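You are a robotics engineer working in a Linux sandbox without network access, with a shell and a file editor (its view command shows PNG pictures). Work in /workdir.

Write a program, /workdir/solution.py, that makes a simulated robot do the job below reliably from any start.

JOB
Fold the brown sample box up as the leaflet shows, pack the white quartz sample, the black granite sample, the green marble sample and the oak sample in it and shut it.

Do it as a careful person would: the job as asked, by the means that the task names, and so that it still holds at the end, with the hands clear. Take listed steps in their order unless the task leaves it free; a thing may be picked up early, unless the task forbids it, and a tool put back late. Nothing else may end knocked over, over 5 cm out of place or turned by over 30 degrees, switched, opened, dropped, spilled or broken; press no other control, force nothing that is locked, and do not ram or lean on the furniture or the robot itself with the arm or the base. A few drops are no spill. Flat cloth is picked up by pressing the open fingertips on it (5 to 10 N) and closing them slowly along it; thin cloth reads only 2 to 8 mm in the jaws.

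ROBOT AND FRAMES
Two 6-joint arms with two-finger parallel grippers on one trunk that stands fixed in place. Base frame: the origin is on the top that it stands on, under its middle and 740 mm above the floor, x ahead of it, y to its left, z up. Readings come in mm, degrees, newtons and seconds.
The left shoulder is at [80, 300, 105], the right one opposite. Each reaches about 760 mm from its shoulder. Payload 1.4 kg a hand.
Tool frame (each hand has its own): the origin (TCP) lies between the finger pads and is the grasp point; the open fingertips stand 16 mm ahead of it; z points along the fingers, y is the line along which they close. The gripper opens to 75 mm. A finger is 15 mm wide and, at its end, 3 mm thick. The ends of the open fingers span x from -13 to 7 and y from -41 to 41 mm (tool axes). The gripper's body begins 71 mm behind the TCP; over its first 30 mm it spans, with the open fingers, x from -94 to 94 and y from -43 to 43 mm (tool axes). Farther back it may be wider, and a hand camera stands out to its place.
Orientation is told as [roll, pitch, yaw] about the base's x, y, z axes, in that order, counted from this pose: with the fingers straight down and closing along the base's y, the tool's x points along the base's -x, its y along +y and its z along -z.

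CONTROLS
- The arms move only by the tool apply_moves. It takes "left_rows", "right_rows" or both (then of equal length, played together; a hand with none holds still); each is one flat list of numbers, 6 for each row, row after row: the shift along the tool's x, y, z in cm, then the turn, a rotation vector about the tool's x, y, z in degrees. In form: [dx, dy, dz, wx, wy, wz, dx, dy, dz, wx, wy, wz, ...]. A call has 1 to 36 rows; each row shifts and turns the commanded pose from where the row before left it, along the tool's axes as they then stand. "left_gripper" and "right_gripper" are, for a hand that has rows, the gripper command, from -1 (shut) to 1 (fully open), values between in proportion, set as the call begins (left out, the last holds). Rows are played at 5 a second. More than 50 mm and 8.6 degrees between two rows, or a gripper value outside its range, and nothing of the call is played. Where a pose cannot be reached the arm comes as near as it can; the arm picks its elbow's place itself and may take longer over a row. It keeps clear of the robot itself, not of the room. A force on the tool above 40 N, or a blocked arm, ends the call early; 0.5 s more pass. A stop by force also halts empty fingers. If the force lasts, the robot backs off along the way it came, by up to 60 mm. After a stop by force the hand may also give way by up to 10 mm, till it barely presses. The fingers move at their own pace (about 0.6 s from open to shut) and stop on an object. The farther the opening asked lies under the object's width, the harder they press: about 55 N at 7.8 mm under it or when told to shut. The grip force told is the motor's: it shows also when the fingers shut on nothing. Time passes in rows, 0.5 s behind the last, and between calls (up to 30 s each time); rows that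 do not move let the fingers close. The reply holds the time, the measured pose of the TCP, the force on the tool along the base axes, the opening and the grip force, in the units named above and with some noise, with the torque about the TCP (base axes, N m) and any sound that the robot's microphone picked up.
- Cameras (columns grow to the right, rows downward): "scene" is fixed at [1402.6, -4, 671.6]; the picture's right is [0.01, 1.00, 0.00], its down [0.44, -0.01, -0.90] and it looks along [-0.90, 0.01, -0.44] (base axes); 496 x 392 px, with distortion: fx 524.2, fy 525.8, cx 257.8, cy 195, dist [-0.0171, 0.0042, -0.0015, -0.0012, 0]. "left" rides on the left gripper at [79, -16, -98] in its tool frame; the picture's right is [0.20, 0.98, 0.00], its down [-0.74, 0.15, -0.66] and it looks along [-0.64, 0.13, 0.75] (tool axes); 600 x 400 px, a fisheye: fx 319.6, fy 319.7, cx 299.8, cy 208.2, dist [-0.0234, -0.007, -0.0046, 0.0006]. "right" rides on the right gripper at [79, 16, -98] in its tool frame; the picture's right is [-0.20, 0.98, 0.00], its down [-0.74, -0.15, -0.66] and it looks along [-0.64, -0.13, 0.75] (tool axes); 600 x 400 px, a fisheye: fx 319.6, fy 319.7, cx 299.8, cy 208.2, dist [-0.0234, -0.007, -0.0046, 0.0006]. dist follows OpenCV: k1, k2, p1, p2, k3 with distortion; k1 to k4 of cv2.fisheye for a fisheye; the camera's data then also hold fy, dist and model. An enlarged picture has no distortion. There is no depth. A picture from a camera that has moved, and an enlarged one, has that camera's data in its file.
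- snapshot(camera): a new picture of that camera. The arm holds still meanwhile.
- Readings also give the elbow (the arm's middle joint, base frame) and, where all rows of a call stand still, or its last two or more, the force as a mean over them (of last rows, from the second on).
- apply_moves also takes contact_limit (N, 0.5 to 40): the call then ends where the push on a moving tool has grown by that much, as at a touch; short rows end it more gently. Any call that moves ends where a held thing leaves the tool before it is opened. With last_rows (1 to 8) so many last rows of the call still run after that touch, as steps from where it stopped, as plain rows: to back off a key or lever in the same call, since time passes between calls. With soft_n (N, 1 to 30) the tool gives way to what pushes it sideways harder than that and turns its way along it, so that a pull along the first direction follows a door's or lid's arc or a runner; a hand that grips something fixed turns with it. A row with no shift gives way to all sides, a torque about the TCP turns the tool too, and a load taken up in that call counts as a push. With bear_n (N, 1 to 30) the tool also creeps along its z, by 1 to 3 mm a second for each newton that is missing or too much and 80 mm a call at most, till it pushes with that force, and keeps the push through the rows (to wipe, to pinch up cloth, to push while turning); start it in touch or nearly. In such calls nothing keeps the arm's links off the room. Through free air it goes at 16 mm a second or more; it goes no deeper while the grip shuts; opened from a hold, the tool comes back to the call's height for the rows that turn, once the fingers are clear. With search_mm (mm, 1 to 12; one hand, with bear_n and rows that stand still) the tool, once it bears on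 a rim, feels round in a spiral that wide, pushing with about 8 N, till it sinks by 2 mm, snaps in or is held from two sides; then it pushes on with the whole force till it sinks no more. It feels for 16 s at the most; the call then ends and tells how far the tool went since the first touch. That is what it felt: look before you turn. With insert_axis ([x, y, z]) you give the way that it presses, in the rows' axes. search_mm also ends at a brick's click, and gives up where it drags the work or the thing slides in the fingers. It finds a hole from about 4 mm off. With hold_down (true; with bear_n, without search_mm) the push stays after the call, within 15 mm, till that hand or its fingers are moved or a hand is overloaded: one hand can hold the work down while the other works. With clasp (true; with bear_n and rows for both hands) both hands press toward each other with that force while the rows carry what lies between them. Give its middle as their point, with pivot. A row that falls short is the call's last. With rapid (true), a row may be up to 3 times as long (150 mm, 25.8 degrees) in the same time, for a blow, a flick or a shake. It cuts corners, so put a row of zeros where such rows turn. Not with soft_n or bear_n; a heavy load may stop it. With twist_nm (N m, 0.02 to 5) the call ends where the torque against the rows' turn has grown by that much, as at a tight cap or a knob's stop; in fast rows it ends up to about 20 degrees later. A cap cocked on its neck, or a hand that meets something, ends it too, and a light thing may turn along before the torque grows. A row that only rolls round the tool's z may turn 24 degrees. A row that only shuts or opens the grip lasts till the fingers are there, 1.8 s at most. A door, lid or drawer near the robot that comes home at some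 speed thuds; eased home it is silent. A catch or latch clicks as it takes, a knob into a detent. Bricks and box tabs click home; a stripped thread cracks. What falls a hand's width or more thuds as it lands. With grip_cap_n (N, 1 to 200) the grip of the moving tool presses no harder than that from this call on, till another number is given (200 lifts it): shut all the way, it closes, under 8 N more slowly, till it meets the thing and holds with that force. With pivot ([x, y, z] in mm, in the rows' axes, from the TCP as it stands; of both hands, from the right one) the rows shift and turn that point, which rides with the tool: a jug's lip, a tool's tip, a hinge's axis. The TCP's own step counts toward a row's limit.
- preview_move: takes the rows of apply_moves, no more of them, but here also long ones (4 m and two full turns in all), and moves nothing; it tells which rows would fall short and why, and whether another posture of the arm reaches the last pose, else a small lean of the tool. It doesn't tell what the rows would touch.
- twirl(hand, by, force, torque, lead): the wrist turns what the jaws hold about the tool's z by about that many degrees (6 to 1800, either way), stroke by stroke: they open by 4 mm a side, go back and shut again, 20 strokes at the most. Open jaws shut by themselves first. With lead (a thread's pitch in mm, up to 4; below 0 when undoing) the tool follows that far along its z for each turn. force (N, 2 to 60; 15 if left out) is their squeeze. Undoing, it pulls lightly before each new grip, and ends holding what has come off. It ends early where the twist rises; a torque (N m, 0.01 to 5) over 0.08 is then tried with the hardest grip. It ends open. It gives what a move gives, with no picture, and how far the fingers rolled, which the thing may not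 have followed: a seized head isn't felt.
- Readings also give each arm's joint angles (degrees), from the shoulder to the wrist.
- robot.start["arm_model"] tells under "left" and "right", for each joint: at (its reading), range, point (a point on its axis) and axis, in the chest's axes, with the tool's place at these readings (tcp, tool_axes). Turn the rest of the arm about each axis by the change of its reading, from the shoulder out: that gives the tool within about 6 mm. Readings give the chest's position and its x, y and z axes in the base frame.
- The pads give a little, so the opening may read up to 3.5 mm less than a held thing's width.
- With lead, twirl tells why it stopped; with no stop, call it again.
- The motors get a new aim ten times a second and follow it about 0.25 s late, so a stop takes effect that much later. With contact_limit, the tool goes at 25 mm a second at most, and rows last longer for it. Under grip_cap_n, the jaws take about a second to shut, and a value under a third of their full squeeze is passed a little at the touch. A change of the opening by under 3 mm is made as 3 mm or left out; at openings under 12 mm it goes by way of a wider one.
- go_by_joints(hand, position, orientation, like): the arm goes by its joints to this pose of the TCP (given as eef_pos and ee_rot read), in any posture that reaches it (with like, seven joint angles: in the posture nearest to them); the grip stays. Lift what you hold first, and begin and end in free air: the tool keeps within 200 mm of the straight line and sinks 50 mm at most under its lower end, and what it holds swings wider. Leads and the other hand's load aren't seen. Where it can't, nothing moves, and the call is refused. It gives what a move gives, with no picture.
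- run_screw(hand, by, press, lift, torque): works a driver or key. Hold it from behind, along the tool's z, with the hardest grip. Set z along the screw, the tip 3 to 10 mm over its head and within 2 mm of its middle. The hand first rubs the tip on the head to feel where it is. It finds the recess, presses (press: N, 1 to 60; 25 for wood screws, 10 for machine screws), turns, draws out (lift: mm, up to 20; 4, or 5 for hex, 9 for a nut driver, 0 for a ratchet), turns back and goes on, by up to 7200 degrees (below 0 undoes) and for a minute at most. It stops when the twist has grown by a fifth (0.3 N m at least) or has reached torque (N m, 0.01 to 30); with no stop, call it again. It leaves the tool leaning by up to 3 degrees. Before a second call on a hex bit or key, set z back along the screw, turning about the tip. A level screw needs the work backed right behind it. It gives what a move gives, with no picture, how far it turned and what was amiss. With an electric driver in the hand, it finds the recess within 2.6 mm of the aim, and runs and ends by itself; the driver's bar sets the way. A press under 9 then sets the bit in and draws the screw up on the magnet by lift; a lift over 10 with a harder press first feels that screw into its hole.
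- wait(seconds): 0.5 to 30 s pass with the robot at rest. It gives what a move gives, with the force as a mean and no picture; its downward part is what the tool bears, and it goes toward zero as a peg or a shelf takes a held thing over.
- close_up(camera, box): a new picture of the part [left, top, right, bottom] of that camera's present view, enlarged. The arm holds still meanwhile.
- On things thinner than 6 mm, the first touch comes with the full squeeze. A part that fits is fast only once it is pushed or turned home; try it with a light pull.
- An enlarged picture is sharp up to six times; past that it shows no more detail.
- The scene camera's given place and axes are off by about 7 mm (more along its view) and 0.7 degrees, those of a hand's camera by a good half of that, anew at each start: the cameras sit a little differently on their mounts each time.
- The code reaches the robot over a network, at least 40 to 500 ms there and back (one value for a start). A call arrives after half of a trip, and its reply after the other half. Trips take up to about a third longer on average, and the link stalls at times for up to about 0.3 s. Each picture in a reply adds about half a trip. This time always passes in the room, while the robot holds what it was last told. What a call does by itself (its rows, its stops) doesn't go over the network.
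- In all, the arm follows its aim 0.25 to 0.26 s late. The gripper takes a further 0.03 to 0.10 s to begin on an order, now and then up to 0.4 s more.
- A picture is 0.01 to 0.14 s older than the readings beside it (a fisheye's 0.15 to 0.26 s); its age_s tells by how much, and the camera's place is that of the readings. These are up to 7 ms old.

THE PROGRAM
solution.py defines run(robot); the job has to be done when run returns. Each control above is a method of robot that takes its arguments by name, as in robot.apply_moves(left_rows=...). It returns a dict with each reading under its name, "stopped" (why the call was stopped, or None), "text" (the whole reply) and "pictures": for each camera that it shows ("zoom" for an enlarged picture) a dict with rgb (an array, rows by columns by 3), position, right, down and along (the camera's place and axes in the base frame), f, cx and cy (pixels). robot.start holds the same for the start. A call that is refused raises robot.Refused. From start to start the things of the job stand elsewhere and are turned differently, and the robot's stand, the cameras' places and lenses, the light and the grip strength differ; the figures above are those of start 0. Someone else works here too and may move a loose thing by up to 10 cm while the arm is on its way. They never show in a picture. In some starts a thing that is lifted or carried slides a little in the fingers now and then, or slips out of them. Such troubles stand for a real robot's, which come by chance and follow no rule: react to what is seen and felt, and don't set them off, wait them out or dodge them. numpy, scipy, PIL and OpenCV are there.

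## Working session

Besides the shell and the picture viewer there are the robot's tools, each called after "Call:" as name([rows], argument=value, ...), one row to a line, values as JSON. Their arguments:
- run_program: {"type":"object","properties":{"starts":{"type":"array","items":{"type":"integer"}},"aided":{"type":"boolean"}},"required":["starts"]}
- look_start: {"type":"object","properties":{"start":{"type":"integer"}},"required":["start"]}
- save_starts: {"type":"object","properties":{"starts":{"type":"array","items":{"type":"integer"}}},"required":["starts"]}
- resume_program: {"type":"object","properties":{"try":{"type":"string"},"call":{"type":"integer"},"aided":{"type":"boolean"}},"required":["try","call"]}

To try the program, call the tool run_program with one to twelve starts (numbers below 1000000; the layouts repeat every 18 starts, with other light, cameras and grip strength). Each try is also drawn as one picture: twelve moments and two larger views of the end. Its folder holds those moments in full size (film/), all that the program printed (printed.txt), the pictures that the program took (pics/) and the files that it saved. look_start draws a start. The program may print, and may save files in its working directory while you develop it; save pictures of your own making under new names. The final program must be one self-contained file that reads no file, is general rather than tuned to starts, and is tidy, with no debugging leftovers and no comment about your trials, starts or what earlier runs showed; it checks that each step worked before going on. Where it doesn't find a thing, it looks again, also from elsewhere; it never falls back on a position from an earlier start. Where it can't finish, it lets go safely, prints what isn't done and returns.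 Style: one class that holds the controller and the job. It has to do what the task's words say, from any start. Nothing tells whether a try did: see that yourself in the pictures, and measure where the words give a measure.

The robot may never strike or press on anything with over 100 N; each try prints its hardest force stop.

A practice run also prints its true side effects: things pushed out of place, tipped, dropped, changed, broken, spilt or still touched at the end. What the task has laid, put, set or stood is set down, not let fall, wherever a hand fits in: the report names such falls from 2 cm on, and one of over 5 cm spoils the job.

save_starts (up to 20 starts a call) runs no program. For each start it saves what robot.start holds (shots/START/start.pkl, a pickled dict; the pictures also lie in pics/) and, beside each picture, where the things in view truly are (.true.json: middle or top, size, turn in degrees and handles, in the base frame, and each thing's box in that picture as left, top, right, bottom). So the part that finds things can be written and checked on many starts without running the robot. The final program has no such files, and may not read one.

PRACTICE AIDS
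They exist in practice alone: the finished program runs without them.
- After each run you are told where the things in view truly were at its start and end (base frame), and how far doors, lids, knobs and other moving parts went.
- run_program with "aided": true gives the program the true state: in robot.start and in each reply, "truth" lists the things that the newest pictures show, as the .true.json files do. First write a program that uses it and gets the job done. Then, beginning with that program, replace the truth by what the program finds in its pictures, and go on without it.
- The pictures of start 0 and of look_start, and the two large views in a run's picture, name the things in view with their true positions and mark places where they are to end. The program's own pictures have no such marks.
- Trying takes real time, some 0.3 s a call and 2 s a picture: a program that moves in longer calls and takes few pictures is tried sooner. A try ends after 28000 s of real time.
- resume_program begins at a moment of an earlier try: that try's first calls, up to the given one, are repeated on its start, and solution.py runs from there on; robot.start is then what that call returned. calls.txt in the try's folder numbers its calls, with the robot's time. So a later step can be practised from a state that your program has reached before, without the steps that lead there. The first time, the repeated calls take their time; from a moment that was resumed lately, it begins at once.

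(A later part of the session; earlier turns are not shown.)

```bash
cd /workdir; wc -l src/*.py; cat src/h_job.py
```

```text
   213 src/a_geometry.py
   298 src/b_box.py
   191 src/c_pictures.py
   122 src/d_motion.py
   348 src/e_see.py
   249 src/f_plan.py
   326 src/g_fold.py
   249 src/h_job.py
  1996 total

    # -------------------------------------------------------------------------------- the steps

    def front_steps(self, angles):
        """Like the other lists of steps, this gives them in groups. Within a group their order is free."""
        flips, on_floor = either_hand((1, -1)), partial(presses, [(0, 25)], 12)
        beside = {sign: partial(presses, [(-25 * sign, 0)], 12) for sign in NAME}
        yield [Step(f'fold the {name} side up', partial(self.fold_side, sign), either_hand((1, -1), (0, -45, 45)),
                    partial(presses, [(-25 * sign, y) for y in (0, -40, 40)], 12), {f'{name} side': (83, 69)})
               for sign, name in NAME.items() if max(angles[f'{name} {which} ear'] for which in END.values()) < 25]
        yield [Step(f'fold the {name} {which} ear in', partial(self.fold_ear, sign, end), either_hand(),
                    partial(presses, [(-35 * sign, -20 * end)] + [(0, 200)] * (end > 0), 12),
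                    {f'{name} {which} ear': (82, 68) if end < 0 else (93, 84)})
               for (sign, name), (end, which) in product(NAME.items(), END.items())]
        if angles['front wall'] < 22:
            yield [Step('crease the wall top', self.crease_top, flips, on_floor, {'wall top': (62, 35)})]
            yield [Step('fold the front wall up', self.raise_front, flips, partial(presses, [(0, 5)], 12),
                        {'front wall': (45, 22), 'wall top': (50, 0), 'left side': (83, 0), 'right side': (83, 0)})]
        yield [Step(words, partial(self.nudge_side, sign), flips, beside[sign], {f'{name} side': (83, 75)}) for sign, name in NAME.items()
               if self.tries[words := f'set the {name} side upright'] <= self.tries['lock the front wall']]
        yield [Step('lock the front wall', self.lock_front, flips, on_floor,
                    {name: (angle, 999 if hangs_on(name, ['front wall']) else None) for name, angle in LOCKED.items()})]

    def lid_steps(self, angles):
        on_floor = partial(presses, [(0, -40), (0, -5)], 12)
        wings = [Step(f'bend the {name} wing', partial(self.roll_wing, sign), either_hand((0, 15, 30)), on_floor,
                      {f'{name} lid wing': (70, 55), 'back wall': (38, 0)}) for sign, name in NAME.items()]
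        flap = Step('bend the flap', self.roll_flap, either_hand((1, -1), (0, 20)), on_floor, {'lid flap': (58, 40), 'back wall': (22, -9)})
        if not all(is_done(step, angles) for step in wings + [flap]):
            yield [Step('fold the back wall up', self.raise_back, either_hand((1, -1), (20, 35, 50)), None, {'back wall': (38, 25)})]
        yield wings
        yield [flap]
        yield [Step(f'set the {name} wing', partial(self.press_wing, sign), either_hand((0, 90, 180, 270), (0, 15, 25)),
                    lambda angles, sign=sign: presses([(-40 * sign, 112)], 12, {**angles, **LAID_OUT}),
                    {f'{name} lid wing': (98, 88), 'back wall': (15, -9)}, held=LAID_OUT) for sign, name in NAME.items()]

    def grip_on(self, name, hand, lean):
        """The best grip on a sample with this hand, for putting it down at this lean, and the room that it has."""
        x, y, yaw = self.samples[name]
        turns = list(product((0, 12), yaw + np.arange(0, 360, 90)))
        grips = [Aim(np.array([x, y, TRAY_FLOOR + GRIP_HEIGHT]), tool(turn, lean + more, turn + 180), 62.) for more, turn in turns]
        rooms = self.room_of(hand, stacked([stacked([raised(grip, 40), raised(grip, CARRYING_HEIGHT)]) for grip in grips]), ZERO)[0]
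        reach, middles, _ = bulk(hand, stacked(grips))
        others = np.array([(*place[:2], TRAY_FLOOR) for other, place in self.sample_places().items() if other != name] + [999 * UP])
        gaps = np.minimum(gap_between(middles, RADII, others, np.full(len(others), 26)), clear_of_box(self.in_box(stacked(grips)), self.angles))
        rooms = np.min([rooms, 3 * reach, gap_to_robot(middles), 2 * gaps + 5], 0)
        detours = length(turn_of(self.aim[hand].axes.T @ stacked(grips).axes))
        best = np.argmax(rooms.clip(max=ENOUGH) + rooms / 10 - np.array(turns)[:, 0] / 2 - detours / 40)
        return rooms[best], grips[best]

    def packing_steps(self, angles):
        for name in [name for name in SLOTS if name not in self.packed]:
            styles, rooms = {}, {(hand, lean): self.grip_on(name, hand, lean)[0] for hand, lean in product(HANDS, PICK_LEANS)}
            for (hand, lean), room in rooms.items():
                if room > np.clip(max(rooms.values()) - 5, -15, LEAST):
                    for heading in (0, 90, 180, 270):
                        if clear_of_box(Aim(np.array([*SLOTS[name], CARD + GRIP_HEIGHT]), tool(heading, lean, heading + 180), 54.), angles) > 1:
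                            styles.setdefault(hand, []).append((heading, lean))
            if not styles:
                raise RuntimeError(f'no hand reaches the {name} sample')
            yield [Step(f'pack the {name} sample', partial(self.put_in, SLOTS[name]), styles, None, {}, name)]

    def shutting_steps(self, angles):
        swing = [{**angles, 'back wall': 90, 'lid': lid} for lid in (0, 16, 32, 48)]
        on_front = presses([(0, 3.5 - HALF)], 8, *swing, high=WALL + 2)
        yield [Step('fold the lid up', self.fold_lid, either_hand((0, 180)), lambda _: on_front, {'back wall': (42, 25), 'lid': (18, 8)})]
        styles = [(heading, to, 90 + to) for heading in range(0, 360, 45) for to in (-60, -90, -120)]
        ajar = {**angles, **AJAR, 'lid flap': 100}
        step = Step('shut the lid', self.shut_lid, {'left': styles}, lid_lifts,
                    {'back wall': (90, 80), 'lid': (88, 80), 'lid flap': (90, None)}, held=AJAR)
        gaps = clear_of_box(self.rehearse(step, ajar).aims['left'], ajar)[:, 3]
        yield [step._replace(styles=dict.fromkeys(HANDS, [style for style, gap in zip(styles, gaps) if gap > 0]))]
        yield [Step('press the lid home', self.press_lid, either_hand((1, -1)), None, {'lid': (90, 88)})]

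    def groups_left(self, angles):
        """The groups of steps still to do, each with the angles that those before it will leave."""
        for groups in [self.front_steps] * (not self.locked) + [self.lid_steps, self.packing_steps, self.shutting_steps]:
            for group in groups(angles):
                if group := [step for step in group if step.sample or not is_done(step, angles)]:
                    yield group, angles
                    angles = reduce(after, group, angles)

    def plans_left(self, first):
        """The plans of the next few steps after this one."""
        steps = ((step, reduce(after, group[:index], angles)) for group, angles in self.groups_left(after(self.angles, first))
                 for index, step in enumerate(group) if step.words != first.words)
        return [self.rehearse(step, angles) for step, angles in islice(steps, 8)]

    # -------------------------------------------------------------------------------- the job

    def get_ready(self):
        """Draws the hands in, and finds the box, the samples and what else is on the table."""
        self.lenses = self.lenses or {camera: self.shot_of(camera, picture) for camera, picture in self.reading['pictures'].items()}
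        for hand in HANDS:
            self.resync(hand)
        self.move({hand: [drawn_in(hand, SIDE[hand] * azimuth_of(self.aim[hand].tip - FOOT[hand]))] for hand in HANDS})
        shots = [self.lenses[hand] for hand in HANDS] + self.survey()
        self.map_table(shots)
        self.find_box(shots)
        self.map_table(shots + self.find_samples(list(SLOTS), self.tray_middle()))

    def make_room(self, group):
        """Slides the box to where the hands can do one of these steps, unless they can where it is. Gives that step's plan."""
        plans, goal = [self.rehearse(step, self.angles) for step in group], None
        for _ in range(8):
            rooms = [self.room_for(plan, self.place) for plan in plans]
            room, plan = max(rooms), plans[np.argmax(rooms)]
            arrived = goal is not None and apart(goal, self.place) < 25
            if room >= FAIR and (goal is None or not self.handles()) or room > 0 and arrived:
                return plan
            places, costs, first_leg = self.routes()
            if goal is None or arrived:
                new = apart(places, self.place) >= 30 * arrived
                chains = [[plan] + self.plans_left(plan.step) * bool(self.handles()) for plan in plans]
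                goal = max((self.find_place(chain, places[new], costs[new]) for chain in chains), key=lambda found: found[1])[0]
                if room > 0 and (goal is None or max(self.room_for(plan, goal) for plan in plans) < room + 3):
                    return plan
                if goal is None:
                    raise RuntimeError('there is no room for it')
            self.carry_out(self.moving_plan(first_leg(goal)))
            self.inspect([])
        raise RuntimeError('the box does not get to its place')

    def box_has_stayed(self, *cameras):
        place = self.place
        self.track([self.snap(camera) for camera in cameras])
        return apart(self.place, place) < 15

    def fetch(self, name, hand, lean):
        """Picks a sample up, after a look at it from just above. The open fingers feel for what it lies on."""
        for _ in range(3):
            grip = self.grip_on(name, hand, lean)[1]
            self.go_to({hand: raised(grip, 70)})
            blocks = self.blocks_in(self.snap(hand), grip.tip, 24)
            if not blocks or blocks[0].merit < 5 or not looks_like(blocks[0].shares, name, self.packed):
                self.find_samples([name for name in SLOTS if name not in self.packed], grip.tip)
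                raise RuntimeError(f'the {name} sample is not where it was')
            self.samples[name] = blocks[0].place
            grip, hover = self.grip_on(name, hand, lean)[1], grip
            if length(grip.tip - hover.tip) < 10 and length(turn_of(grip.axes.T @ hover.axes)) < 20:
                break
        self.move({hand: [raised(grip, 30), raised(grip, 10), grip, raised(grip, -GRIP_HEIGHT - 2)._replace(push=-2.5 * UP)]}, mm=15)
        grip = raised(grip, self.pose(hand)[0][2] + GRIP_HEIGHT - grip.tip[2])
        self.move({hand: [grip]})
        self.move({hand: [grip._replace(jaws=0.)]}, still=4)
        if not self.has_sample():
            raise RuntimeError(f'the {name} sample is not in the hand')
        self.carrying = name, grip
        self.move({hand: [raised(grip, CARRYING_HEIGHT)._replace(jaws=0.)]}, mm=20)

    def put_back(self):
        """After a mishap with a sample: sets it down where it came from, or finds it if it has slipped out."""
        name, grip = self.carrying
        if self.has_sample():
            self.go_to({self.worker: raised(grip, CARRYING_HEIGHT)._replace(jaws=0.)})
            self.set_down(self.in_box(grip))
        else:
            self.carrying = None
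            self.find_samples([name], self.pose(self.worker)[0])

    def carry_out(self, plan):
        """Does a step with the hands that have the most room for it. They look before they touch the box."""
        choice = self.choose(plan, self.place)
        if not choice.hand:
            raise RuntimeError(f'there is no room to {plan.step.words}')
        self.worker, self.level, helper = choice.hand, 0., OTHER[choice.hand]
        if plan.step.sample:
            self.fetch(plan.step.sample, self.worker, choice.style[1])
        if choice.hold:
            hold = [picked(choice.hold, index) for index in range(len(choice.hold.tip))]
            self.go_to({helper: self.in_room(hold[0])})
            if not self.box_has_stayed('scene', helper):
                raise RuntimeError('the box has been moved')
            self.move({helper: [self.in_room(aim) for aim in hold[1:]]}, mm=20)
            self.holding, self.angles = self.aim[helper], {**self.angles, **plan.step.held}
            self.doubt_angles(plan.step.held, 3)
        self.go_to({self.worker: self.in_room(picked(choice.aims, 0))})
        if not self.box_has_stayed(*['scene'] * (not self.holding), self.worker):
            raise RuntimeError('the box has been moved')
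        plan.step.script(*choice.style)
        if plan.step.sample:
            self.packed.append(plan.step.sample)
            del self.samples[plan.step.sample]
        self.resync(self.worker)
        if self.holding:
            self.travel({self.worker: REST[self.worker]._replace(jaws=self.aim[self.worker].jaws)})
            hold, self.holding = self.holding, None
            self.move({helper: [raised(hold, 0), raised(hold, 80 - hold.tip[2])]})
        self.resync(helper)

    def back_off(self):
        """After a mishap: eases the hands, frees them from the card and takes them up."""
        self.holding, self.squeeze = None, FULL_GRIP
        for hand in sorted(HANDS, key=lambda hand: hand != self.worker):
            aim = Aim(*self.pose(hand), self.aim[hand].jaws if self.carrying else max(self.aim[hand].jaws, 24))
            with suppress(RuntimeError):
                if aim.tip[2] < 150:
                    self.move({hand: [aim]}, still=2)
                    self.move({hand: [raised(drawn_back(aim, 25), 10), raised(drawn_back(aim, 40), max(20, 65 - aim.tip[2]))]}, mm=15)
            self.resync(hand)
        if self.carrying:
            self.put_back()

    def insist(self, look):
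        """Gives a look several tries."""
        for _ in range(2):
            try:
                return look()
            except RuntimeError as trouble:
                print(f'Trying to look: {trouble}.')
                self.back_off()
        return look()

    def attempt(self, group):
        """Does one step of a group and measures what has come of it."""
        step, creases = group[0], []
        try:
            plan = self.make_room(group)
            step = plan.step
            creases = [name for name, (_, least) in step.result.items() if least is not None]
            self.carry_out(plan)
            self.angles = after(self.angles, step)
        except RuntimeError as trouble:
            print(f'Trying to {step.words}: {trouble}.')
            self.back_off()
        self.tries[step.words] += 1
        known = LOCKED if self.locked else {}
        self.angles = {**self.angles, **known}
        self.insist(partial(self.inspect, [name for name in creases if name not in known]))

    def run(self):
        words = 'find the box and the samples'
        try:
            self.insist(self.get_ready)
            while group := next(self.groups_left(self.angles), [None])[0]:
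                words = max((step.words for step in group), key=self.tries.__getitem__)
                if self.tries[words] >= MOST_TRIES:
                    raise RuntimeError('it has not worked in several tries')
                self.attempt(group)
        except (RuntimeError, self.robot.Refused) as trouble:
            print(f'Not done: could not {words} or go on from there, since {trouble}.')
            with suppress(RuntimeError):
                self.back_off()
        with suppress(RuntimeError):
            self.go_to({})


def run(robot):
    BoxPacker(robot).run()
```

```bash
cd /workdir; cat src/f_plan.py src/d_motion.py
```

```text
    # -------------------------------------------------------------------------------- finding room

    def in_room(self, aim):
        return carried(aim, *frame_of(self.place))

    def in_box(self, aim):
        axes, origin = frame_of(self.place)
        return carried(aim, axes.T, -origin @ axes)

    def gap_to_things(self, middles):
        """An arm's least gap to the robot and to what stands on the table, but for the box."""
        tips = middles[..., FIRST_FINGER:FIRST_FINGER + 2, :]
        gaps = [gap_to_robot(middles), gap_to_table(middles), np.where(tips[..., 2] < 16, looked_up(self.to_void, tips), 999).min(-1)]
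        for field, height in ((self.to_thing, LOW_THINGS), (self.to_tall, TALL_THINGS)):
            aside, above = looked_up(field, middles[..., 2:, :]), middles[..., 2:, 2] - height
            gaps.append((np.hypot(aside.clip(0), above.clip(0)) + np.maximum(aside, above).clip(max=0) - RADII[2:]).min(-1))
        return np.min(gaps, 0)

    def gap_to_all(self, middles):
        axes, origin = frame_of(self.place)
        return np.minimum(self.gap_to_things(middles), gap_to_box((middles[..., 2:, :] - origin) @ axes, RADII[2:], self.angles))

    def gap_round_box(self, places, angles, creases=(), slid=True):
        """The box's least gap, at each of these places, to things and to the table's edge; and that to the robot's mounts
        of the card that stands up or hangs on these creases. Unless the box is slid there, only the latter card counts."""
        flat, points = card_points(angles)
        axes, origin = frame_of(places)
        placed = origin[:, None] + points @ np.swapaxes(axes, 1, 2)
        moving, borne = np.array([hangs_on(name, creases) for name in POINT_OWNERS]), length(flat[:, :2] - [0, 10]) < 120
        things = np.where(points[:, 2] < LOW_THINGS + 20, looked_up(self.to_thing, placed), looked_up(self.to_tall, placed))
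        high = placed[:, moving | slid & (points[:, 2] > 5), None, :2]
        return np.min([things[:, moving | slid].min(1, initial=999), looked_up(self.to_void, placed[:, borne]).min(1),
                       (length(high - MOUNTS[:, :2]) - MOUNTS[:, 2]).min((1, 2), initial=999)], 0)

    def ways_to(self, hand, goal):
        """Joint paths [way, step, joint] from a hand's aim to a goal, what each costs, and the arm's balls."""
        first, last, rest = (joints_for(hand, aim) for aim in (self.aim[hand], goal, REST[hand]))
        middle, swing = (first + last) / 2, np.arange(6) == 0
        paths, costs = [], []
        for via, rise in product((middle, np.where(swing, first, last), np.where(swing, last, first), rest), (0, 7, 15, 26, 40)):
            lift = np.array([0, -rise, 0, 0, 0, 0])
            corners = np.array([first, first + lift, via + lift, last + lift, last])
            covered = np.r_[0, np.cumsum(length(np.diff(corners, axis=0)) + 1e-3)]
            paths.append(np.stack([np.interp(np.linspace(0, covered[-1], 121), covered, joint) for joint in corners.T], 1))
            costs.append(covered[-1] / 50)
        paths = np.array(paths)
        middles = balls(hand, paths[:, ::4], max(self.jaws(hand), goal.jaws))
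        before_foot = dot(middles[:, :, FIRST_HAND - 1] - FOOT[hand], toward(paths[:, ::4, 0]))
        gaps = np.minimum(self.gap_to_all(middles), before_foot - 20)
        tips = middles[:, :, FIRST_FINGER]
        wanted = np.min([gaps[:, end] + length(tips - tips[:, end]) / 5 for end in ([0], [-1])], 0).clip(max=38 if self.carrying else 22)
        return paths, np.array(costs) + (wanted - gaps).max(1).clip(0), middles

    def travel(self, goals):
        """Takes hands through free air to their aims, by the shortest of some ways that keep clear of everything.
        Tells whether there was one."""
        options, goals = {}, {hand: goal for hand, goal in goals.items() if length(goal.tip - self.aim[hand].tip) > .1}
        if not goals:
            return True
        for hand in HANDS:
            if hand in goals:
                options[hand] = self.ways_to(hand, goals[hand])
            else:
                options[hand] = None, np.zeros(2), np.array(bulk(hand, self.aim[hand])[1:])[:, None]
        (_, left_costs, left), (_, right_costs, right) = options.values()
        gaps = np.array([gap_between_arms(way, right) for way in left])
        if len(goals) == 1:
            gaps[:] = gaps.min(int('left' in goals), keepdims=True)
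        gone = np.arange(gaps.shape[-1])
        wanted = np.minimum(gaps[0, 0, 0] + gone, gaps[0, 0, -1] + gone[::-1]).clip(max=20) - 1
        costs = left_costs[:, None] + right_costs + 4 * (wanted - gaps).max(-1).clip(0)
        if not costs.min() < 45:
            return False
        chosen = dict(zip(HANDS, np.unravel_index(costs.argmin(), costs.shape)))
        poses = {hand: forward(hand, options[hand][0][chosen[hand]]) for hand in goals}
        rows = np.max([np.maximum(length(np.diff(tips, axis=0)) / 42, length(turn_of(np.swapaxes(axes[1:], 1, 2) @ axes[:-1])) / 7)
                       for tips, axes in poses.values()], 0).cumsum()
        picks = np.searchsorted(rows, np.linspace(0, rows[-1], 2 + int(rows[-1]))[1:-1]).tolist() + [119]
        self.move({hand: [Aim(tips[k + 1], axes[k + 1], goals[hand].jaws) for k in picks[:-1]] + [goals[hand]]
                   for hand, (tips, axes) in poses.items()}, mm=50, still=2)
        return True

    def go_to(self, goals):
        """Takes hands to their aims. One that has none, and does not hold the box, goes to its rest."""
        rests = {hand: REST[hand]._replace(jaws=self.aim[hand].jaws) for hand in HANDS if not self.holding or hand == self.worker}
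        if not self.travel({**rests, **goals}):
            for hand in 2 * list(rests):
                self.travel({hand: rests[hand]})
            if not self.travel(goals):
                raise RuntimeError('there is no free way for the hands')

    def rehearse(self, step, angles):
        """The aims [style, aim] that a step's manoeuvre would go through, and the ways to hold the box for it."""
        present, self.angles, aims = self.angles, angles, {}
        for hand, styles in step.styles.items():
            ways = []
            for style in styles:
                self.rehearsal = []
                step.script(*style)
                ways.append(stacked(self.rehearsal))
            aims[hand] = stacked(ways)
        self.angles, self.rehearsal = present, None
        return Plan(step, angles, aims, step.holds and step.holds(angles))

    def room_of(self, hand, ways, place):
        """The room that a hand has along each of these ways in the box's frame, and its balls as asked for."""
        ways = carried(ways, *frame_of(place))
        room = 3 * spare(joints_for(hand, ways)).min(-1)
        near = np.flatnonzero(room > -15)
        reach, standing, asked = bulk(hand, picked(ways, near))
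        room[near] = np.min([3 * reach, self.gap_to_things(standing), gap_to_robot(asked, 10)], 0).min(-1, initial=AMPLE)
        return room, dict(zip(near, np.stack([standing, asked], 1)))

    def choose(self, plan, place):
        """The hand, the style and the hold that leave the most room for a step with the box at this place."""
        best = Choice(-15., None, None, None, None)
        for hand, aims in plan.aims.items():
            rooms, bulks = self.room_of(hand, aims, place)
            if plan.holds and rooms.max() > best.room:
                hardest = length(aims.push[0, :, :2]).argmax()
                holds = bearing(plan.holds, aims.push[0, hardest])
                hold_rooms, hold_bulks = self.room_of(OTHER[hand], holds, place)
            for style in np.argsort(-rooms)[:3]:
                room, hold = rooms[style], None
                if plan.holds and room > best.room:
                    twists = abs(np.cross(aims.tip[style, hardest] - holds.tip[:, -1], aims.push[style, hardest])[:, 2])
                    in_line = np.where(twists < twists.min() + 225, hold_rooms, -99)
                    good = np.flatnonzero(in_line > max(best.room, min(room, in_line.max()) - 20))
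                    if not len(good):
                        continue
                    held = np.array([hold_bulks[index][:, -1:] for index in good])
                    close = np.argsort(length(bulks[style][1, :, FIRST_HAND] - held[:, 1, 0, FIRST_HAND].mean(0)))[:12:2]
                    gaps = np.minimum(gap_between_arms(bulks[style][:, close], held).min((1, 2)), hold_rooms[good])
                    pick = np.argmax(gaps.clip(max=ENOUGH + 6) + gaps / 10 - twists[good] / 25)
                    hold = good[pick]
                    room = min(room, gaps[pick], gap_between_arms(bulks[style][:, None], hold_bulks[hold][:, -1:]).min())
                if room > best.room:
                    best = Choice(room, hand, plan.step.styles[hand][style], picked(aims, style), plan.holds and picked(plan.holds, hold))
        return best

    def room_for(self, plan, place):
        return min(self.choose(plan, place).room, self.gap_round_box(place[None], plan.angles, plan.step.result, slid=False)[0])

    def reach_at(self, places, plan, moments=6):
        """A quick upper bound of the room that a step has at each of these places."""
        axes, origin = frame_of(places[:, None])
        best = np.full(len(places), -99.)
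        for hand, aims in plan.aims.items():
            for style in range(len(aims.tip)):
                rooms = np.full(len(places), AMPLE)
                for moment in np.linspace(0, aims.tip.shape[1] - 1, moments).astype(int):
                    left = rooms > best.clip(0)
                    aim = carried(picked(aims, (style, moment)), axes[left, 0], origin[left, 0])
                    rooms[left] = np.minimum(rooms[left], 3 * spare(joints_for(hand, aim)))
                best = np.maximum(best, np.where(rooms > 0, rooms, -99))
        return best

    def handles(self):
        """The walls by which the box can be taken."""
        return [90 - 90 * sign for sign, name in NAME.items() if self.angles[f'{name} side'] > 55] + [FRONT] * self.locked

    def moving_plan(self, way):
        if self.handles():
            script, styles = self.carry, [(wall, along, lean) for wall, along in product(self.handles(), (1, -1))
                                          for lean in ((0, 20, 35, 50) if wall == FRONT else (0, 12, 25))
                                          if clear_of_box(on_wall(wall, along, lean, 32), self.angles, LID_PANELS) > 5]
        else:
            script, styles = self.drag, list(product((0, 170), range(0, 360, 45), (90, -90)))
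        return self.rehearse(Step('move the box', partial(script, way), dict.fromkeys(HANDS, styles), None, {}), self.angles)

    def grip_rooms(self, places, wanted, here):
        """The room [grip, x, y, yaw] that each grip for moving the box has at the wanted places."""
        plan, rooms = self.moving_plan(np.array([self.place, self.place])), []
        for hand, aims in plan.aims.items():
            for index, style in enumerate(plan.step.styles[hand]):
                room = np.full(wanted.shape, np.nan)
                room = self.known_rooms.setdefault((hand, style), room) if self.handles() else room
                room[here] = np.nan
                new = wanted & np.isnan(room)
                ways = carried(picked(aims, (index, [0, 1, aims.tip.shape[1] // 2])), *frame_of(places[new][:, None]))
                room[new] = self.room_of(hand, ways._replace(jaws=ways.jaws + 0 * ways.tip[..., 0]), ZERO)[0]
                rooms.append(np.where(wanted, room, -99))
                room[here] = np.nan
        return np.array(rooms)

    def routes(self):
        """The places that the box can be slid to, what the way to each costs, and a function that tells that way as far
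        as its first grip lasts. Flat card cannot be turned."""
        places = PLACES.copy() if self.handles() else PLACES[:, :, :1] * [1, 1, 0] + self.place[2] * UP
        here = np.unravel_index(apart(places, self.place).argmin(), places.shape[:3])
        places[here], listed = self.place, places.reshape(-1, 3)
        gaps = self.gap_round_box(listed, self.angles).reshape(places.shape[:3])
        gaps[here] = BERTH
        rooms = self.grip_rooms(places, gaps > -12, here)
        usable = rooms > -3
        usable[(slice(None), *here)] = rooms[(slice(None), *here)] > -15
        spots = np.r_[np.arange(len(listed)), np.flatnonzero(usable) % len(listed)]
        nodes, tolls = np.full(usable.shape, -1), (1 + ((ENOUGH - rooms).clip(0) / 4) ** 2 + ((BERTH - gaps).clip(0) / 5) ** 2)[usable]
        nodes[usable] = held = np.arange(len(listed), len(spots))
        edges = [(spots[held], held, REGRIP + tolls), (held, spots[held], tolls)]
        for stride in product((-1, 0, 1), repeat=3):
            beside = np.roll(nodes, stride, (1, 2, 3))[usable]
            far = apart(listed[spots[beside]], listed[spots[held]]) / 20
            near = (beside >= 0) & (far > 0) & (far < 5) & (places.shape[2] > 1 or not stride[2])
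            edges.append((held[near], beside[near], (far * tolls)[near]))
        starts, ends, weights = map(np.concatenate, zip(*edges))
        start = np.ravel_multi_index(here, gaps.shape)
        costs, before = csgraph.dijkstra(csr_matrix((weights, (starts, ends)), (len(spots),) * 2), indices=start, return_predecessors=True)
        reached = np.flatnonzero(np.isfinite(costs[:len(listed)]))

        def first_leg(goal):
            node, leg = reached[apart(listed[reached], goal).argmin()], []
            while node != start:
                leg, node = [listed[spots[node]]] + leg if node >= len(listed) else [], before[node]
            return np.array(leg or [self.place, goal])

        return listed[reached], costs[reached], first_leg

    def find_place(self, plans, places, costs):
        """The place that serves the first of these steps and as many of those after it as can be, and its merit."""
        bounds, shortlists = AMPLE, []
        for plan in plans:
            bounds = np.minimum(bounds, self.gap_round_box(places, plan.angles, plan.step.result))
            places, costs, bounds = places[bounds > 0], costs[bounds > 0], bounds[bounds > 0]
            bounds = np.minimum(bounds, self.reach_at(places, plan))
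            places, costs, bounds = places[bounds > 0], costs[bounds > 0], bounds[bounds > 0]
            if not len(places):
                break
            shortlists.append((places, bounds, 2 * len(shortlists) - costs / (10 if self.handles() else 3)))
        best, found = -99, None
        for count, (places, bounds, merits) in reversed(list(enumerate(shortlists, 1))):
            order, hopes = list(plans[:count]), bounds.clip(max=ENOUGH + 4) + merits
            for _ in range(150 if count > 1 else 400):
                hopes[bounds.clip(max=ENOUGH) + merits < best + .5] = -99
                index = hopes.argmax()
                if hopes[index] <= -99:
                    break
                room, least = min(bounds[index], ENOUGH), max(best - merits[index], LEAST)
                for turn, plan in enumerate(order):
                    room = min(room, self.choose(plan, places[index]).room)
                    if room <= least:
                        order.insert(0, order.pop(turn))
                        break
                else:
                    best, found = room + merits[index], places[index]
                hopes -= (ENOUGH - room) / 2 * np.exp(-(apart(places, places[index]) / 50) ** 2)
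                hopes[index] = -99
        return found, best


class BoxPacker:
    """The controller and the job. A step that fails raises RuntimeError."""

    def __init__(self, robot):
        self.robot = robot
        self.reading = robot.start
        self.offset = {camera: np.zeros(6) for camera in ERRORS}
        self.mount = {hand: ZERO for hand in HANDS}
        self.place, self.angles = np.array([-999., 0, 0]), dict.fromkeys(CREASES, 0.)
        self.doubts = np.diag(FIRST_DOUBTS ** 2)
        self.samples, self.packed, self.carrying = {}, [], None
        self.lenses, self.tray = {}, np.zeros(CELLS.shape[:2], bool)
        self.to_thing = self.to_tall = self.to_void = np.full(CELLS.shape[:2], 999.)
        self.known_rooms = {}
        self.worker, self.holding, self.level, self.rehearsal = None, None, 0., None
        self.sent, self.in_step = {hand: self.read(hand) for hand in HANDS}, set()
        self.aim = {hand: Aim(*self.sent[hand], 75.) for hand in HANDS}
        self.heard, self.squeeze, self.tries = '', FULL_GRIP, Counter()

    # -------------------------------------------------------------------------------- moving

    def call(self, control, **arguments):
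        reply = getattr(self.robot, control)(**arguments)
        if 'left_eef_pos' in reply:
            self.reading = reply
        self.heard += ''.join(line for line in reply['text'].split('\n') if line.startswith('heard'))
        return reply

    @property
    def locked(self):
        return 'click' in self.heard

    def read(self, hand):
        """The fingertips' pose as the motors tell it."""
        axes = Rotation.from_euler('xyz', self.reading[f'{hand}_ee_rot'], degrees=True).as_matrix() @ DOWN
        return np.array(self.reading[f'{hand}_eef_pos'], float) + axes @ TIP, axes

    def joints(self, hand):
        return inverse(hand, *self.read(hand)) + self.offset[hand]

    def pose(self, hand):
        return forward(hand, self.joints(hand))

    def jaws(self, hand):
        return self.reading[f'{hand}_opening']

    def felt(self, hand):
        """The force that the fingertips exert, from how far the soft joints trail their command."""
        joints = inverse(hand, *self.read(hand))
        torque = STIFFNESS * np.radians(inverse(hand, *self.sent[hand]) - joints)
        weight = np.array([1, 1, 1, 4, 4, 4.])
        return np.linalg.lstsq(levers(hand, joints)[0] * weight[:, None], torque * weight, rcond=None)[0]

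    def resync(self, hand):
        """In free air: gives the arm a known command, from which the rows count on, if a stop has left that in doubt."""
        if hand in self.in_step:
            return
        tip, axes = self.read(hand)
        tip = tip + 10 * UP
        with suppress(self.robot.Refused):
            self.call('go_by_joints', hand=hand, position=(tip - axes @ TIP).tolist(),
                      orientation=Rotation.from_matrix(axes @ DOWN).as_euler('xyz', degrees=True).tolist(),
                      like=list(self.reading[f'{hand}_joint angles']))
            self.sent[hand] = tip, axes
            self.in_step.add(hand)
        self.aim[hand] = Aim(*self.pose(hand), self.aim[hand].jaws)

    def move(self, ways, mm=30., still=0):
        """Takes the hands through their lists of aims together, by at most `mm` a row."""
        steps = {hand: [] for hand in ways}
        for index in range(max(map(len, ways.values()))):
            legs = {hand: (self.aim[hand], way[min(index, len(way) - 1)]) for hand, way in ways.items()}
            turns = {hand: turn_of(a.axes.T @ b.axes) for hand, (a, b) in legs.items()}
            count = int(np.ceil(max(max(length(b.tip - a.tip) / mm, length(turns[hand]) / 8, length(b.push - a.push) / 3.5, .5)
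                                    for hand, (a, b) in legs.items())))
            for hand, (a, b) in legs.items():
                steps[hand] += [Aim(a.tip + t * (b.tip - a.tip), a.axes @ turn_by(t * turns[hand]), b.jaws,
                                    a.push + t * (b.push - a.push), a.twist + t * (b.twist - a.twist))
                                for t in np.arange(1, count + 1) / count]
                self.aim[hand] = b
        poses = {}
        for hand, aims in steps.items():
            aims = stacked(aims + aims[-1:] * still)
            joints = joints_for(hand, aims)
            if spare(joints).min() < -8:
                self.aim.update({hand: Aim(*self.pose(hand), self.jaws(hand)) for hand in ways})
                raise RuntimeError(f'the {hand} hand does not reach')
            asked = bent(hand, joints, aims.push, aims.twist) - self.offset[hand]
            poses[hand] = list(zip(*forward(hand, np.clip(asked, LOW + 1, HIGH - 1))))
        self.play(poses)

    def play(self, poses):
        """Sends poses as rows. The jaws get the opening of the hands' last aims."""
        index, count = 0, len(next(iter(poses.values())))
        while index < count:
            rows, reached = {hand: [] for hand in poses}, []
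            while index < count and len(reached) < 36:
                shifts, turns = {}, {}
                for hand in poses:
                    (tip, axes), (next_tip, next_axes) = self.sent[hand], poses[hand][index]
                    shifts[hand] = (next_tip - next_axes @ TIP - tip + axes @ TIP) @ axes
                    turns[hand] = turn_of(axes.T @ next_axes)
                parts = 1 + int(max(max(length(shifts[hand]) / 49, length(turns[hand]) / 8.5) for hand in poses))
                for hand in poses:
                    tip, axes = self.sent[hand]
                    rows[hand] += [*(shifts[hand] / parts / 10), *(turns[hand] / parts)]
                    next_axes = axes @ turn_by(turns[hand] / parts)
                    self.sent[hand] = tip + axes @ shifts[hand] / parts + (next_axes - axes) @ TIP, next_axes
                reached.append(index)
                index += parts == 1
            reply = self.call('apply_moves', grip_cap_n=self.squeeze,
                              **{f'{hand}_rows': np.round(rows[hand], 4).tolist() for hand in poses},
                              **{f'{hand}_gripper': float(np.clip(self.aim[hand].jaws / 37.5 - 1, -1, 1)) for hand in poses})
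            trouble = reply['stopped'] or 'short by' in reply['text'] and 'a move fell short'
            if trouble:
                self.sent, self.in_step = {hand: self.read(hand) for hand in HANDS}, set()
                if 'left the tool' not in trouble or self.carrying:
                    self.aim = {hand: Aim(*self.pose(hand), self.aim[hand].jaws) for hand in HANDS}
                    raise RuntimeError(trouble)
                index = reached[int(re.search(r'row (\d+)|$', trouble).group(1) or len(reached)) - 1]
```

```bash
cd /workdir; cat src/g_fold.py
```

```text
    # -------------------------------------------------------------------------------- working on the box

    def work(self, *aims, mm=30., still=0):
        """Takes the working hand through aims in the box's frame, while the other one holds the box."""
        if self.rehearsal is not None:
            self.rehearsal += aims
            return
        ways = {self.worker: [self.in_room(aim._replace(tip=aim.tip + self.level * UP)) for aim in aims]}
        if self.holding:
            ways[OTHER[self.worker]] = [bearing(self.holding, aim.push) for aim in ways[self.worker]]
        self.move(ways, mm, still)

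    def pause(self, seconds):
        if self.rehearsal is None:
            self.call('wait', seconds=seconds)

    def height_reached(self):
        return 0. if self.rehearsal is not None else self.pose(self.worker)[0][2] - self.level

    def meets_push(self):
        push = self.aim[self.worker].push if self.rehearsal is None else None
        return push is None or self.felt(self.worker) @ push > .4 * push @ push

    def land(self, aim):
        """Sets the working hand down on the table. Its heights then count from where it has felt the table."""
        self.work(raised(aim, 20), raised(aim, 8), raised(aim, 2), raised(aim, -5))
        self.level = self.height_reached()

    def has_sample(self):
        return abs(self.jaws(self.worker) - SAMPLE) < 5

    def hold_lid(self, angle, force):
        if self.rehearsal is None:
            aim = self.in_room(behind_lid(0, 90, angle, push=-force * UP))
            self.holding = aim._replace(axes=self.holding.axes)

    # -------------------------------------------------------------------------------- the manoeuvres
    # They are written in the box's frame. A style is one way to hold the hand for them.

    def riding(self, aim, way):
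        """The aims of a hand that rides along with the box through these places."""
        aims = self.in_box(carried(aim, *frame_of(way)))._replace(jaws=np.full(len(way), aim.jaws))
        return [picked(aims, index) for index in range(len(way))]

    def arrive(self, goal, doubts):
        if self.rehearsal is None:
            self.place = np.array(goal)
            self.doubt(PLACE, doubts)

    def drag(self, way, y, heading, side):
        """Slides the flat blank with the fingertips pressed on it. They slip a little, so they go farther than it is to."""
        touch, shifts = Aim(np.array([0, y, CARD]), tool(heading, 20, heading + side)), (way - way[0]) * [1, 1, 0] @ frame_of(way[0])[0]
        aheads = np.gradient(shifts, axis=0) / (length(np.gradient(shifts, axis=0))[:, None] + .1)
        end = touch._replace(tip=touch.tip + 1.1 * shifts[-1] + 6 * aheads[-1])
        self.work(raised(touch, 75))
        self.work(raised(touch, 20), raised(touch, 6), touch, touch._replace(push=-9 * UP))
        self.work(*[touch._replace(tip=touch.tip + 1.1 * shift, push=3.5 * ahead - 9 * UP) for shift, ahead in zip(shifts, aheads)],
                  end._replace(push=3.5 * aheads[-1] - 9 * UP), mm=8, still=1)
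        self.work(end._replace(push=-6 * UP), end, raised(end, 10), raised(end, 75))
        self.arrive(way[-1], 2 * [5 + length(shifts[-1]) / 8] + [3])

    def carry(self, way, wall, along, lean):
        """Slides the box over the table by one of its walls."""
        opened, aims = on_wall(wall, along, lean, 32), self.riding(on_wall(wall, along, lean), way)
        self.work(raised(opened, 50))
        self.work(opened, mm=15)
        self.work(aims[0], still=3)
        self.work(*aims[1:], mm=18)
        opened = self.riding(opened, way)[-1]
        self.work(opened, still=2)
        self.work(raised(opened, 50))
        self.arrive(way[-1], (6, 6, 3))

    def catch_edge(self, at, edge):
        """Slides the back of the shut fingers over the table and presses it on the card's edge."""
        self.land(at(edge + 12, 0, 0, -7))
        self.work(at(edge + 12, 0, 0, -7, (0, -4)), at(edge + 2, 0, 0, -7, (-4.5, -4)),
                  at(edge, 0, 0, -7, (-7, -4)), at(edge, 0, 0, -7, (-7, -2)))

    def fold_side(self, sign, flip, y):
        """Lifts a side by the fingers' friction on its edge and bends it far beyond square. Where it slips off,
        it stays a little raised, so that a fingertip gets under it."""
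        at, first = across(sign * HALF * EX + y * EY, sign * EX, flip), self.angles[f'{NAME[sign]} side']
        self.work(at(WALL + 12, 65, 0, -7))
        if first < 55:
            for _ in range(4):
                self.catch_edge(at, WALL)
                self.work(swept(at, 14, -7, 7, 4.3), swept(at, 22, -7, 7, 4.7), swept(at, 34, -5, 6, 5.3), mm=3)
                if first > 25 or self.meets_push():
                    break
                self.work(at(WALL - 4, 28, 0, -7, (-2, 0)), at(WALL + 12, 32, 0, -7), mm=12)
            else:
                raise RuntimeError('the side slips off the finger')
            self.work(swept(at, 46, -3, 4.5, 5.3), swept(at, 60, 0, 3, 5.3), mm=4)
        else:
            self.work(at(WALL + 12, 28, 0))
        self.work(at(16, 34, 0, 0, (-5, 0)), at(-7, 35, 0, 4, (-4, -1)), at(-22, 31, 0, 8, (-4.5, -2)), at(-29.5, 25.5, 0, 8, (-4, -2.7)), mm=6)
        self.pause(8)
        self.work(at(-23, 40, 0, 8), at(20, 60, 0, 4), at(30, 80, 0))

    def nudge_side(self, sign, flip):
        at = across(sign * HALF * EX, sign * EX, flip)
        self.work(at(35, 80, 0))
        self.work(at(35, 36, 0), at(6, 36, 0), at(6, 36, 0, 0, (-1, 0)), at(30, 45, 0), at(30, 80, 0), mm=10)

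    def fold_ear(self, sign, end):
        """Sweeps an ear round with one finger, pinches it toward its side wall, and sets that wall upright again.
        The finger leans so as to push low down: a push on the ear's top would tip the wall in and jam the ear."""
        crease, out, on = np.array([sign * HALF, end * EAR_CREASE, 0.]), sign * EX, end * EY

        def at(x, y, high=30., jaws=46., lean=0., push=ZERO):
            return by_finger(crease + out * x + on * (y + 6) + high * UP, tool(90 * end, lean, 90 - 90 * sign), jaws, sign * end, push)

        def round_at(angle):
            (c, s), inward, upward = cos_sin(angle), np.clip(angle / 45 - 1, 0, 1), np.clip(angle / 90 - .5, 0, 1)
            return at(7 + 5 * inward - (46 - 6 * inward) * s, (45 - 9 * inward) * c + 1.5, 20 + 10 * upward, 46, 18 - 18 * upward,
                      -1.5 * (out * c + on * s) * np.clip(angle / 30, 0, 1))

        first = min(self.angles[f'{NAME[sign]} {END[end]} ear'] - 32, 40)
        self.work(raised(round_at(first), 58))
        self.work(*map(round_at, np.linspace(first, 135, 12)), mm=9)
        self.work(at(-22, -38, jaws=24), mm=10, still=2)
        self.work(at(-5, -40, jaws=8)._replace(jaws=5 if end > 0 else 21), mm=10, still=5)
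        self.work(at(-26, -25), at(-26, -25, 62), at(-24, -48, 62), at(-24, -48, 36), at(-44, -48, 36), at(-44, -48, 80), mm=12)

    def crease_top(self, flip):
        """Bends the inner wall up by its edge and back over the front wall, which creases the wall's top."""
        at, edge = across(-HALF * EY, -EY, flip), -HALF - FRONT_END
        self.work(at(edge + 12, 65, 0, -7))
        self.catch_edge(at, edge)
        for far, high, lean, push in ((98, 14, -7, (-7, 0)), (90, 33, -7, (-7, 0)), (75, 49, -7, (-6.5, -1.5)), (58, 52, -5, (-6, -2.5))):
            self.work(at(far, high, 0, lean, push), mm=4)
        for bend, push in ((95, (-4.5, -3)), (110, (-3.5, -3.5)), (125, (-2.5, -4))):
            far, high = on_strip(12, bend, 35)
            self.work(at(far + 3, high, 0, 0, push), mm=6)
        self.pause(6)
        self.work(at(48, 62, 0), at(88, 70, 0), at(93, 90, 0), mm=12)

    def raise_front(self, flip):
        """Takes the front wall up by the inner wall, which stands on it."""
        at = across(-HALF * EY, -EY, flip)
        first, bend = self.angles['front wall'], self.angles['wall top'] + self.angles['inner wall']

        def held(wall, strip, jaws=0., force=0.):
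            (c, s), (far, high) = cos_sin(wall), 26 * np.array(cos_sin(strip))
            return at(WALL * c + far, WALL * s + high + CARD / 2, jaws, 0, (-force * s, force * c), 0)

        self.work(raised(held(first, first + bend, 44), 50))
        self.work(held(first, first + bend, 44), mm=15)
        self.work(held(first, 90), still=3)
        for angle in np.linspace(first, 90, 7)[1:]:
            self.work(held(angle, 90, 0, 4), mm=8)
        self.pause(5)
        self.work(held(70, 90, 0, 2), held(45, 90), mm=10)
        self.work(held(45, 95, 44), still=2)
        self.work(raised(held(45, 95, 44), 45))

    def lock_front(self, flip):
        """Rolls the inner wall over the ears with one finger, pinches it to the front wall and draws its tabs home."""
        at = across(-HALF * EY + 12 * tool(90 * flip - 90)[:, 0], -EY, flip)
        first, bend = self.angles['front wall'], self.angles['wall top'] + self.angles['inner wall']

        def inner(far, high, jaws=52, push=(0, 0)):
            return at(far, high, jaws, 0, push, -1)

        def astride(high, jaws, down=0):
            return at(-3.3 - max(jaws - 12, 0) / 2, high, jaws, 0, (0, -down), 0)

        if first < 80 or bend < 150:
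            far, high = on_strip(first, bend, 33)
            self.work(inner(far + 25, 110))
            self.work(inner(far + 25, high), mm=15)
            self.work(inner(far, high), mm=8)
            for wall, more, push in ((38, 58, (-1, 0)), (55, 62, (-1, 0)), (70, 66, (-1, -.5)), (85, 72, (-1, -1.5)),
                                     (88, 88, (0, -4)), (88, 104, (0, -5)), (88, 118, (.5, -5))):
                if wall > min(first + 5, 86):
                    self.work(inner(*on_strip(wall, max(more, bend + 5), 37), push=push), mm=6)
            self.work(inner(-36, 30, 46, (0, -7)), mm=5)
            self.work(inner(-30, 26, 38, (0, -8)), mm=5)
        else:
            self.work(astride(85, 38))
        for _ in range(4):
            for high, jaws, down in ((22, 24, 4), (22, 12, 4), (10, 24, 2)):
                self.work(astride(np.clip(self.height_reached() - 13, high, 32), jaws, down), mm=15, still=2)
            if self.height_reached() < 18:
                break
        else:
            raise RuntimeError('the inner wall does not come down')
        self.work(astride(8, 18), still=2)
        self.work(astride(8, 12), still=2)
        for light in (8, 12, 8, 16, 8, 12, 8):
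            if self.heard.count('click') > 1:
                break
            self.work(astride(20, 16), still=1)
            for self.squeeze in (FULL_GRIP, light):
                self.work(astride(20, 0), still=3)
            if self.heard.count('click') < 2:
                self.work(astride(10, 0, 14), astride(10, 0), mm=4)
            self.work(astride(8, 16), still=2)
        self.squeeze, top = FULL_GRIP, Aim(np.array([0, 5.5 - HALF, WALL + 2]), tool(90 * flip - 90))
        self.work(astride(8, 26), still=1)
        self.work(astride(80, 26), mm=15)
        self.work(raised(top, 30), still=2)
        self.work(raised(top, 8), top, top._replace(push=-17 * UP), mm=8)
        self.work(raised(top, 5), raised(top, 45))
        if self.rehearsal is None and not self.locked:
            raise RuntimeError('the tabs have not clicked home')

    def raise_back(self, way, lean):
        """Tips the box back by its front wall. That creases the back wall, which then holds the lid up."""
        grip = partial(on_wall, FRONT, way, lean)
        self.work(raised(grip(36), 50))
        self.work(grip(36), mm=15)
        self.work(grip(), still=3)
        self.work(*[raised(grip(tilt=tilt), -3) for tilt in range(10, 91, 10)], mm=12)
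        self.pause(8)
        self.work(*[raised(grip(tilt=tilt), -1) for tilt in range(75, -1, -15)], mm=15)
        self.work(grip(36), still=2)
        self.work(raised(grip(36), 50))

    def roll_wing(self, sign, slant):
        """Takes a wing of the raised lid between the fingers and rolls it up."""
        back, lid = self.angles['back wall'], self.angles['lid']
        high, (c_slant, s_slant) = max(back, 44 - lid), cos_sin(slant)

        def at(back, angle, jaws=0., twist=0.):
            (origin, along, inward), (c, s) = on_lid(back, lid), cos_sin(angle)
            out = sign * EX * c + inward * s
            return Aim(origin + along * (226 - LID_CREASE) + sign * WING_CREASE * EX + 23 * out,
                       fingers(-along * c_slant - out * s_slant, -out), jaws, ZERO, -sign * twist * along)

        first = np.clip(self.angles[f'{NAME[sign]} lid wing'], 0, 60)
        self.work(drawn_back(at(back, first, 40), 55))
        self.work(at(back, first, 40), mm=15)
        self.work(at(back, first), still=3)
        self.work(at(high, first), *[at(high, angle, twist=.15) for angle in np.linspace(first, 130, 7)[1:]])
        self.pause(3)
        self.work(at(high, 110), at(high, 90), at(back, 76))
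        self.work(at(back, 76, 24), still=2)
        self.work(drawn_back(at(back, 76, 24), 55))

    def roll_flap(self, way, slant):
        """Rolls the lid's flap up. It is left short of square: its spring is what keeps the lid shut."""
        back, lid, (c_slant, s_slant) = self.angles['back wall'], self.angles['lid'], cos_sin(slant)

        def at(back, angle, jaws=0., twist=0.):
            (origin, along, inward), (c, s) = on_lid(back, lid), cos_sin(angle)
            out = along * c + inward * s
            return Aim(origin + along * (FLAP_CREASE - LID_CREASE) + 14 * out - 5 * way * EX,
                       fingers(-out * c_slant - way * EX * s_slant, -way * EX), jaws, ZERO, twist * EX)

        first = np.clip(self.angles['lid flap'], 0, 45)
        self.work(drawn_back(at(back, first, 40), 55))
        self.work(at(back, first, 40), mm=15)
        self.work(at(back, first), still=3)
        self.work(*[at(back + t * (4 - lid - back), first + t * (112 - first), twist=.15) for t in np.linspace(0, 1, 9)[1:]], mm=15)
        self.pause(8)
        self.work(at(9 - lid, 85), at(20 - lid, 65))
        self.work(at(20 - lid, 60, 44), still=2)
        self.work(drawn_back(at(24 - lid, 58, 44), 55))

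    def press_wing(self, sign, heading, lean):
        """Presses a wing flat onto the lid, so that it springs back to a little more than square."""
        axes = tool(heading, lean, 90 - 90 * sign)

        def at(far, high, inward=0., down=0.):
            return Aim(np.array([sign * (WING_CREASE + far), 205, high]), axes, 0., np.array([-sign * inward, 0, -down]))

        self.work(at(40, 75))
        self.work(at(40, 22))
        self.work(at(10, 25, 1), at(-5, 27, 4), at(-20, 23, 4, 1), mm=7, still=2)
        self.work(at(-26, 15, 3, 3), at(-27, 7, 1, 6), mm=5)
        self.pause(2)
        self.work(at(-15, 30), at(10, 75), mm=12)

    def set_down(self, held):
        """Sets the sample down, and lets go of it once it has felt that the sample stands."""
        held = held._replace(jaws=0.)
        self.work(raised(held, CARRYING_HEIGHT))
        self.work(raised(held, 22), raised(held, 8), raised(held, 3), raised(held, -1.5)._replace(push=-UP), mm=15)
        if self.rehearsal is None:
            if not self.has_sample() or self.height_reached() > held.tip[2] + 16:
                raise RuntimeError('the sample does not stand in its place')
            self.carrying = None
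        self.work(held._replace(jaws=54), still=2)
        self.work(raised(held, 70)._replace(jaws=54))

    def put_in(self, slot, heading, lean):
        self.set_down(Aim(np.array([*slot, CARD + GRIP_HEIGHT]), tool(heading, lean, heading + 180)))

    def fold_lid(self, heading):
        """Creases the lid. That takes a push which would slide the box, unless the other hand holds it."""
        way = lid_way(heading, self.angles, 48)
        self.work(way[0])
        self.work(*way[1:8], mm=20)
        self.work(*way[8:], mm=12)
        self.pause(2)
        self.work(behind_lid(heading, 90, 20), behind_lid(heading, 65, 20, 118), behind_lid(heading, 45, 15, 130, 25),
                  behind_lid(heading, 45, 15, 170, 45), mm=20)

    def shut_lid(self, heading, toward_front, x):
        """Bends the flap in while the other hand, which holds the lid ajar, lowers it."""
        axes = tool(heading, 50, toward_front)

        def at(lid, angle, far, force=0., off=0.):
            (origin, along, inward), (c, s) = on_lid(90, lid), cos_sin(angle)
            out, into = along * c + inward * s, inward * c - along * s
            return Aim(origin + along * (FLAP_CREASE - LID_CREASE) + far * out - (4 + off) * into + x * EX, axes, 0., force * into)

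        ajar = AJAR['lid']
        self.work(at(ajar, 60, 28, off=25))
        self.work(at(ajar, 60, 28), at(ajar, 80, 28, 2), at(ajar, 106, 28, 3.5), mm=8)
        self.hold_lid(78, 2)
        self.work(at(78, 104, 22, 4), mm=6)
        self.hold_lid(80, 2)
        self.work(at(78, 104, 16, off=30), mm=10)
        self.hold_lid(86, 3)
        self.work(raised(drawn_back(at(78, 104, 16, off=30), 30), 20))

    def press_lid(self, flip):
        """Presses with one finger on the lid and one on the front wall, which leaves the lid flush."""
        at = across(-HALF * EY, -EY, flip)
        self.work(at(-2, 100, 24))
        self.work(at(-2, 62, 24), at(-2, WALL + 3, 24), at(-2, WALL + 1, 24, 0, (0, -5)), mm=8)
        self.work(at(-2, 60, 24), at(-2, 100, 24))
```

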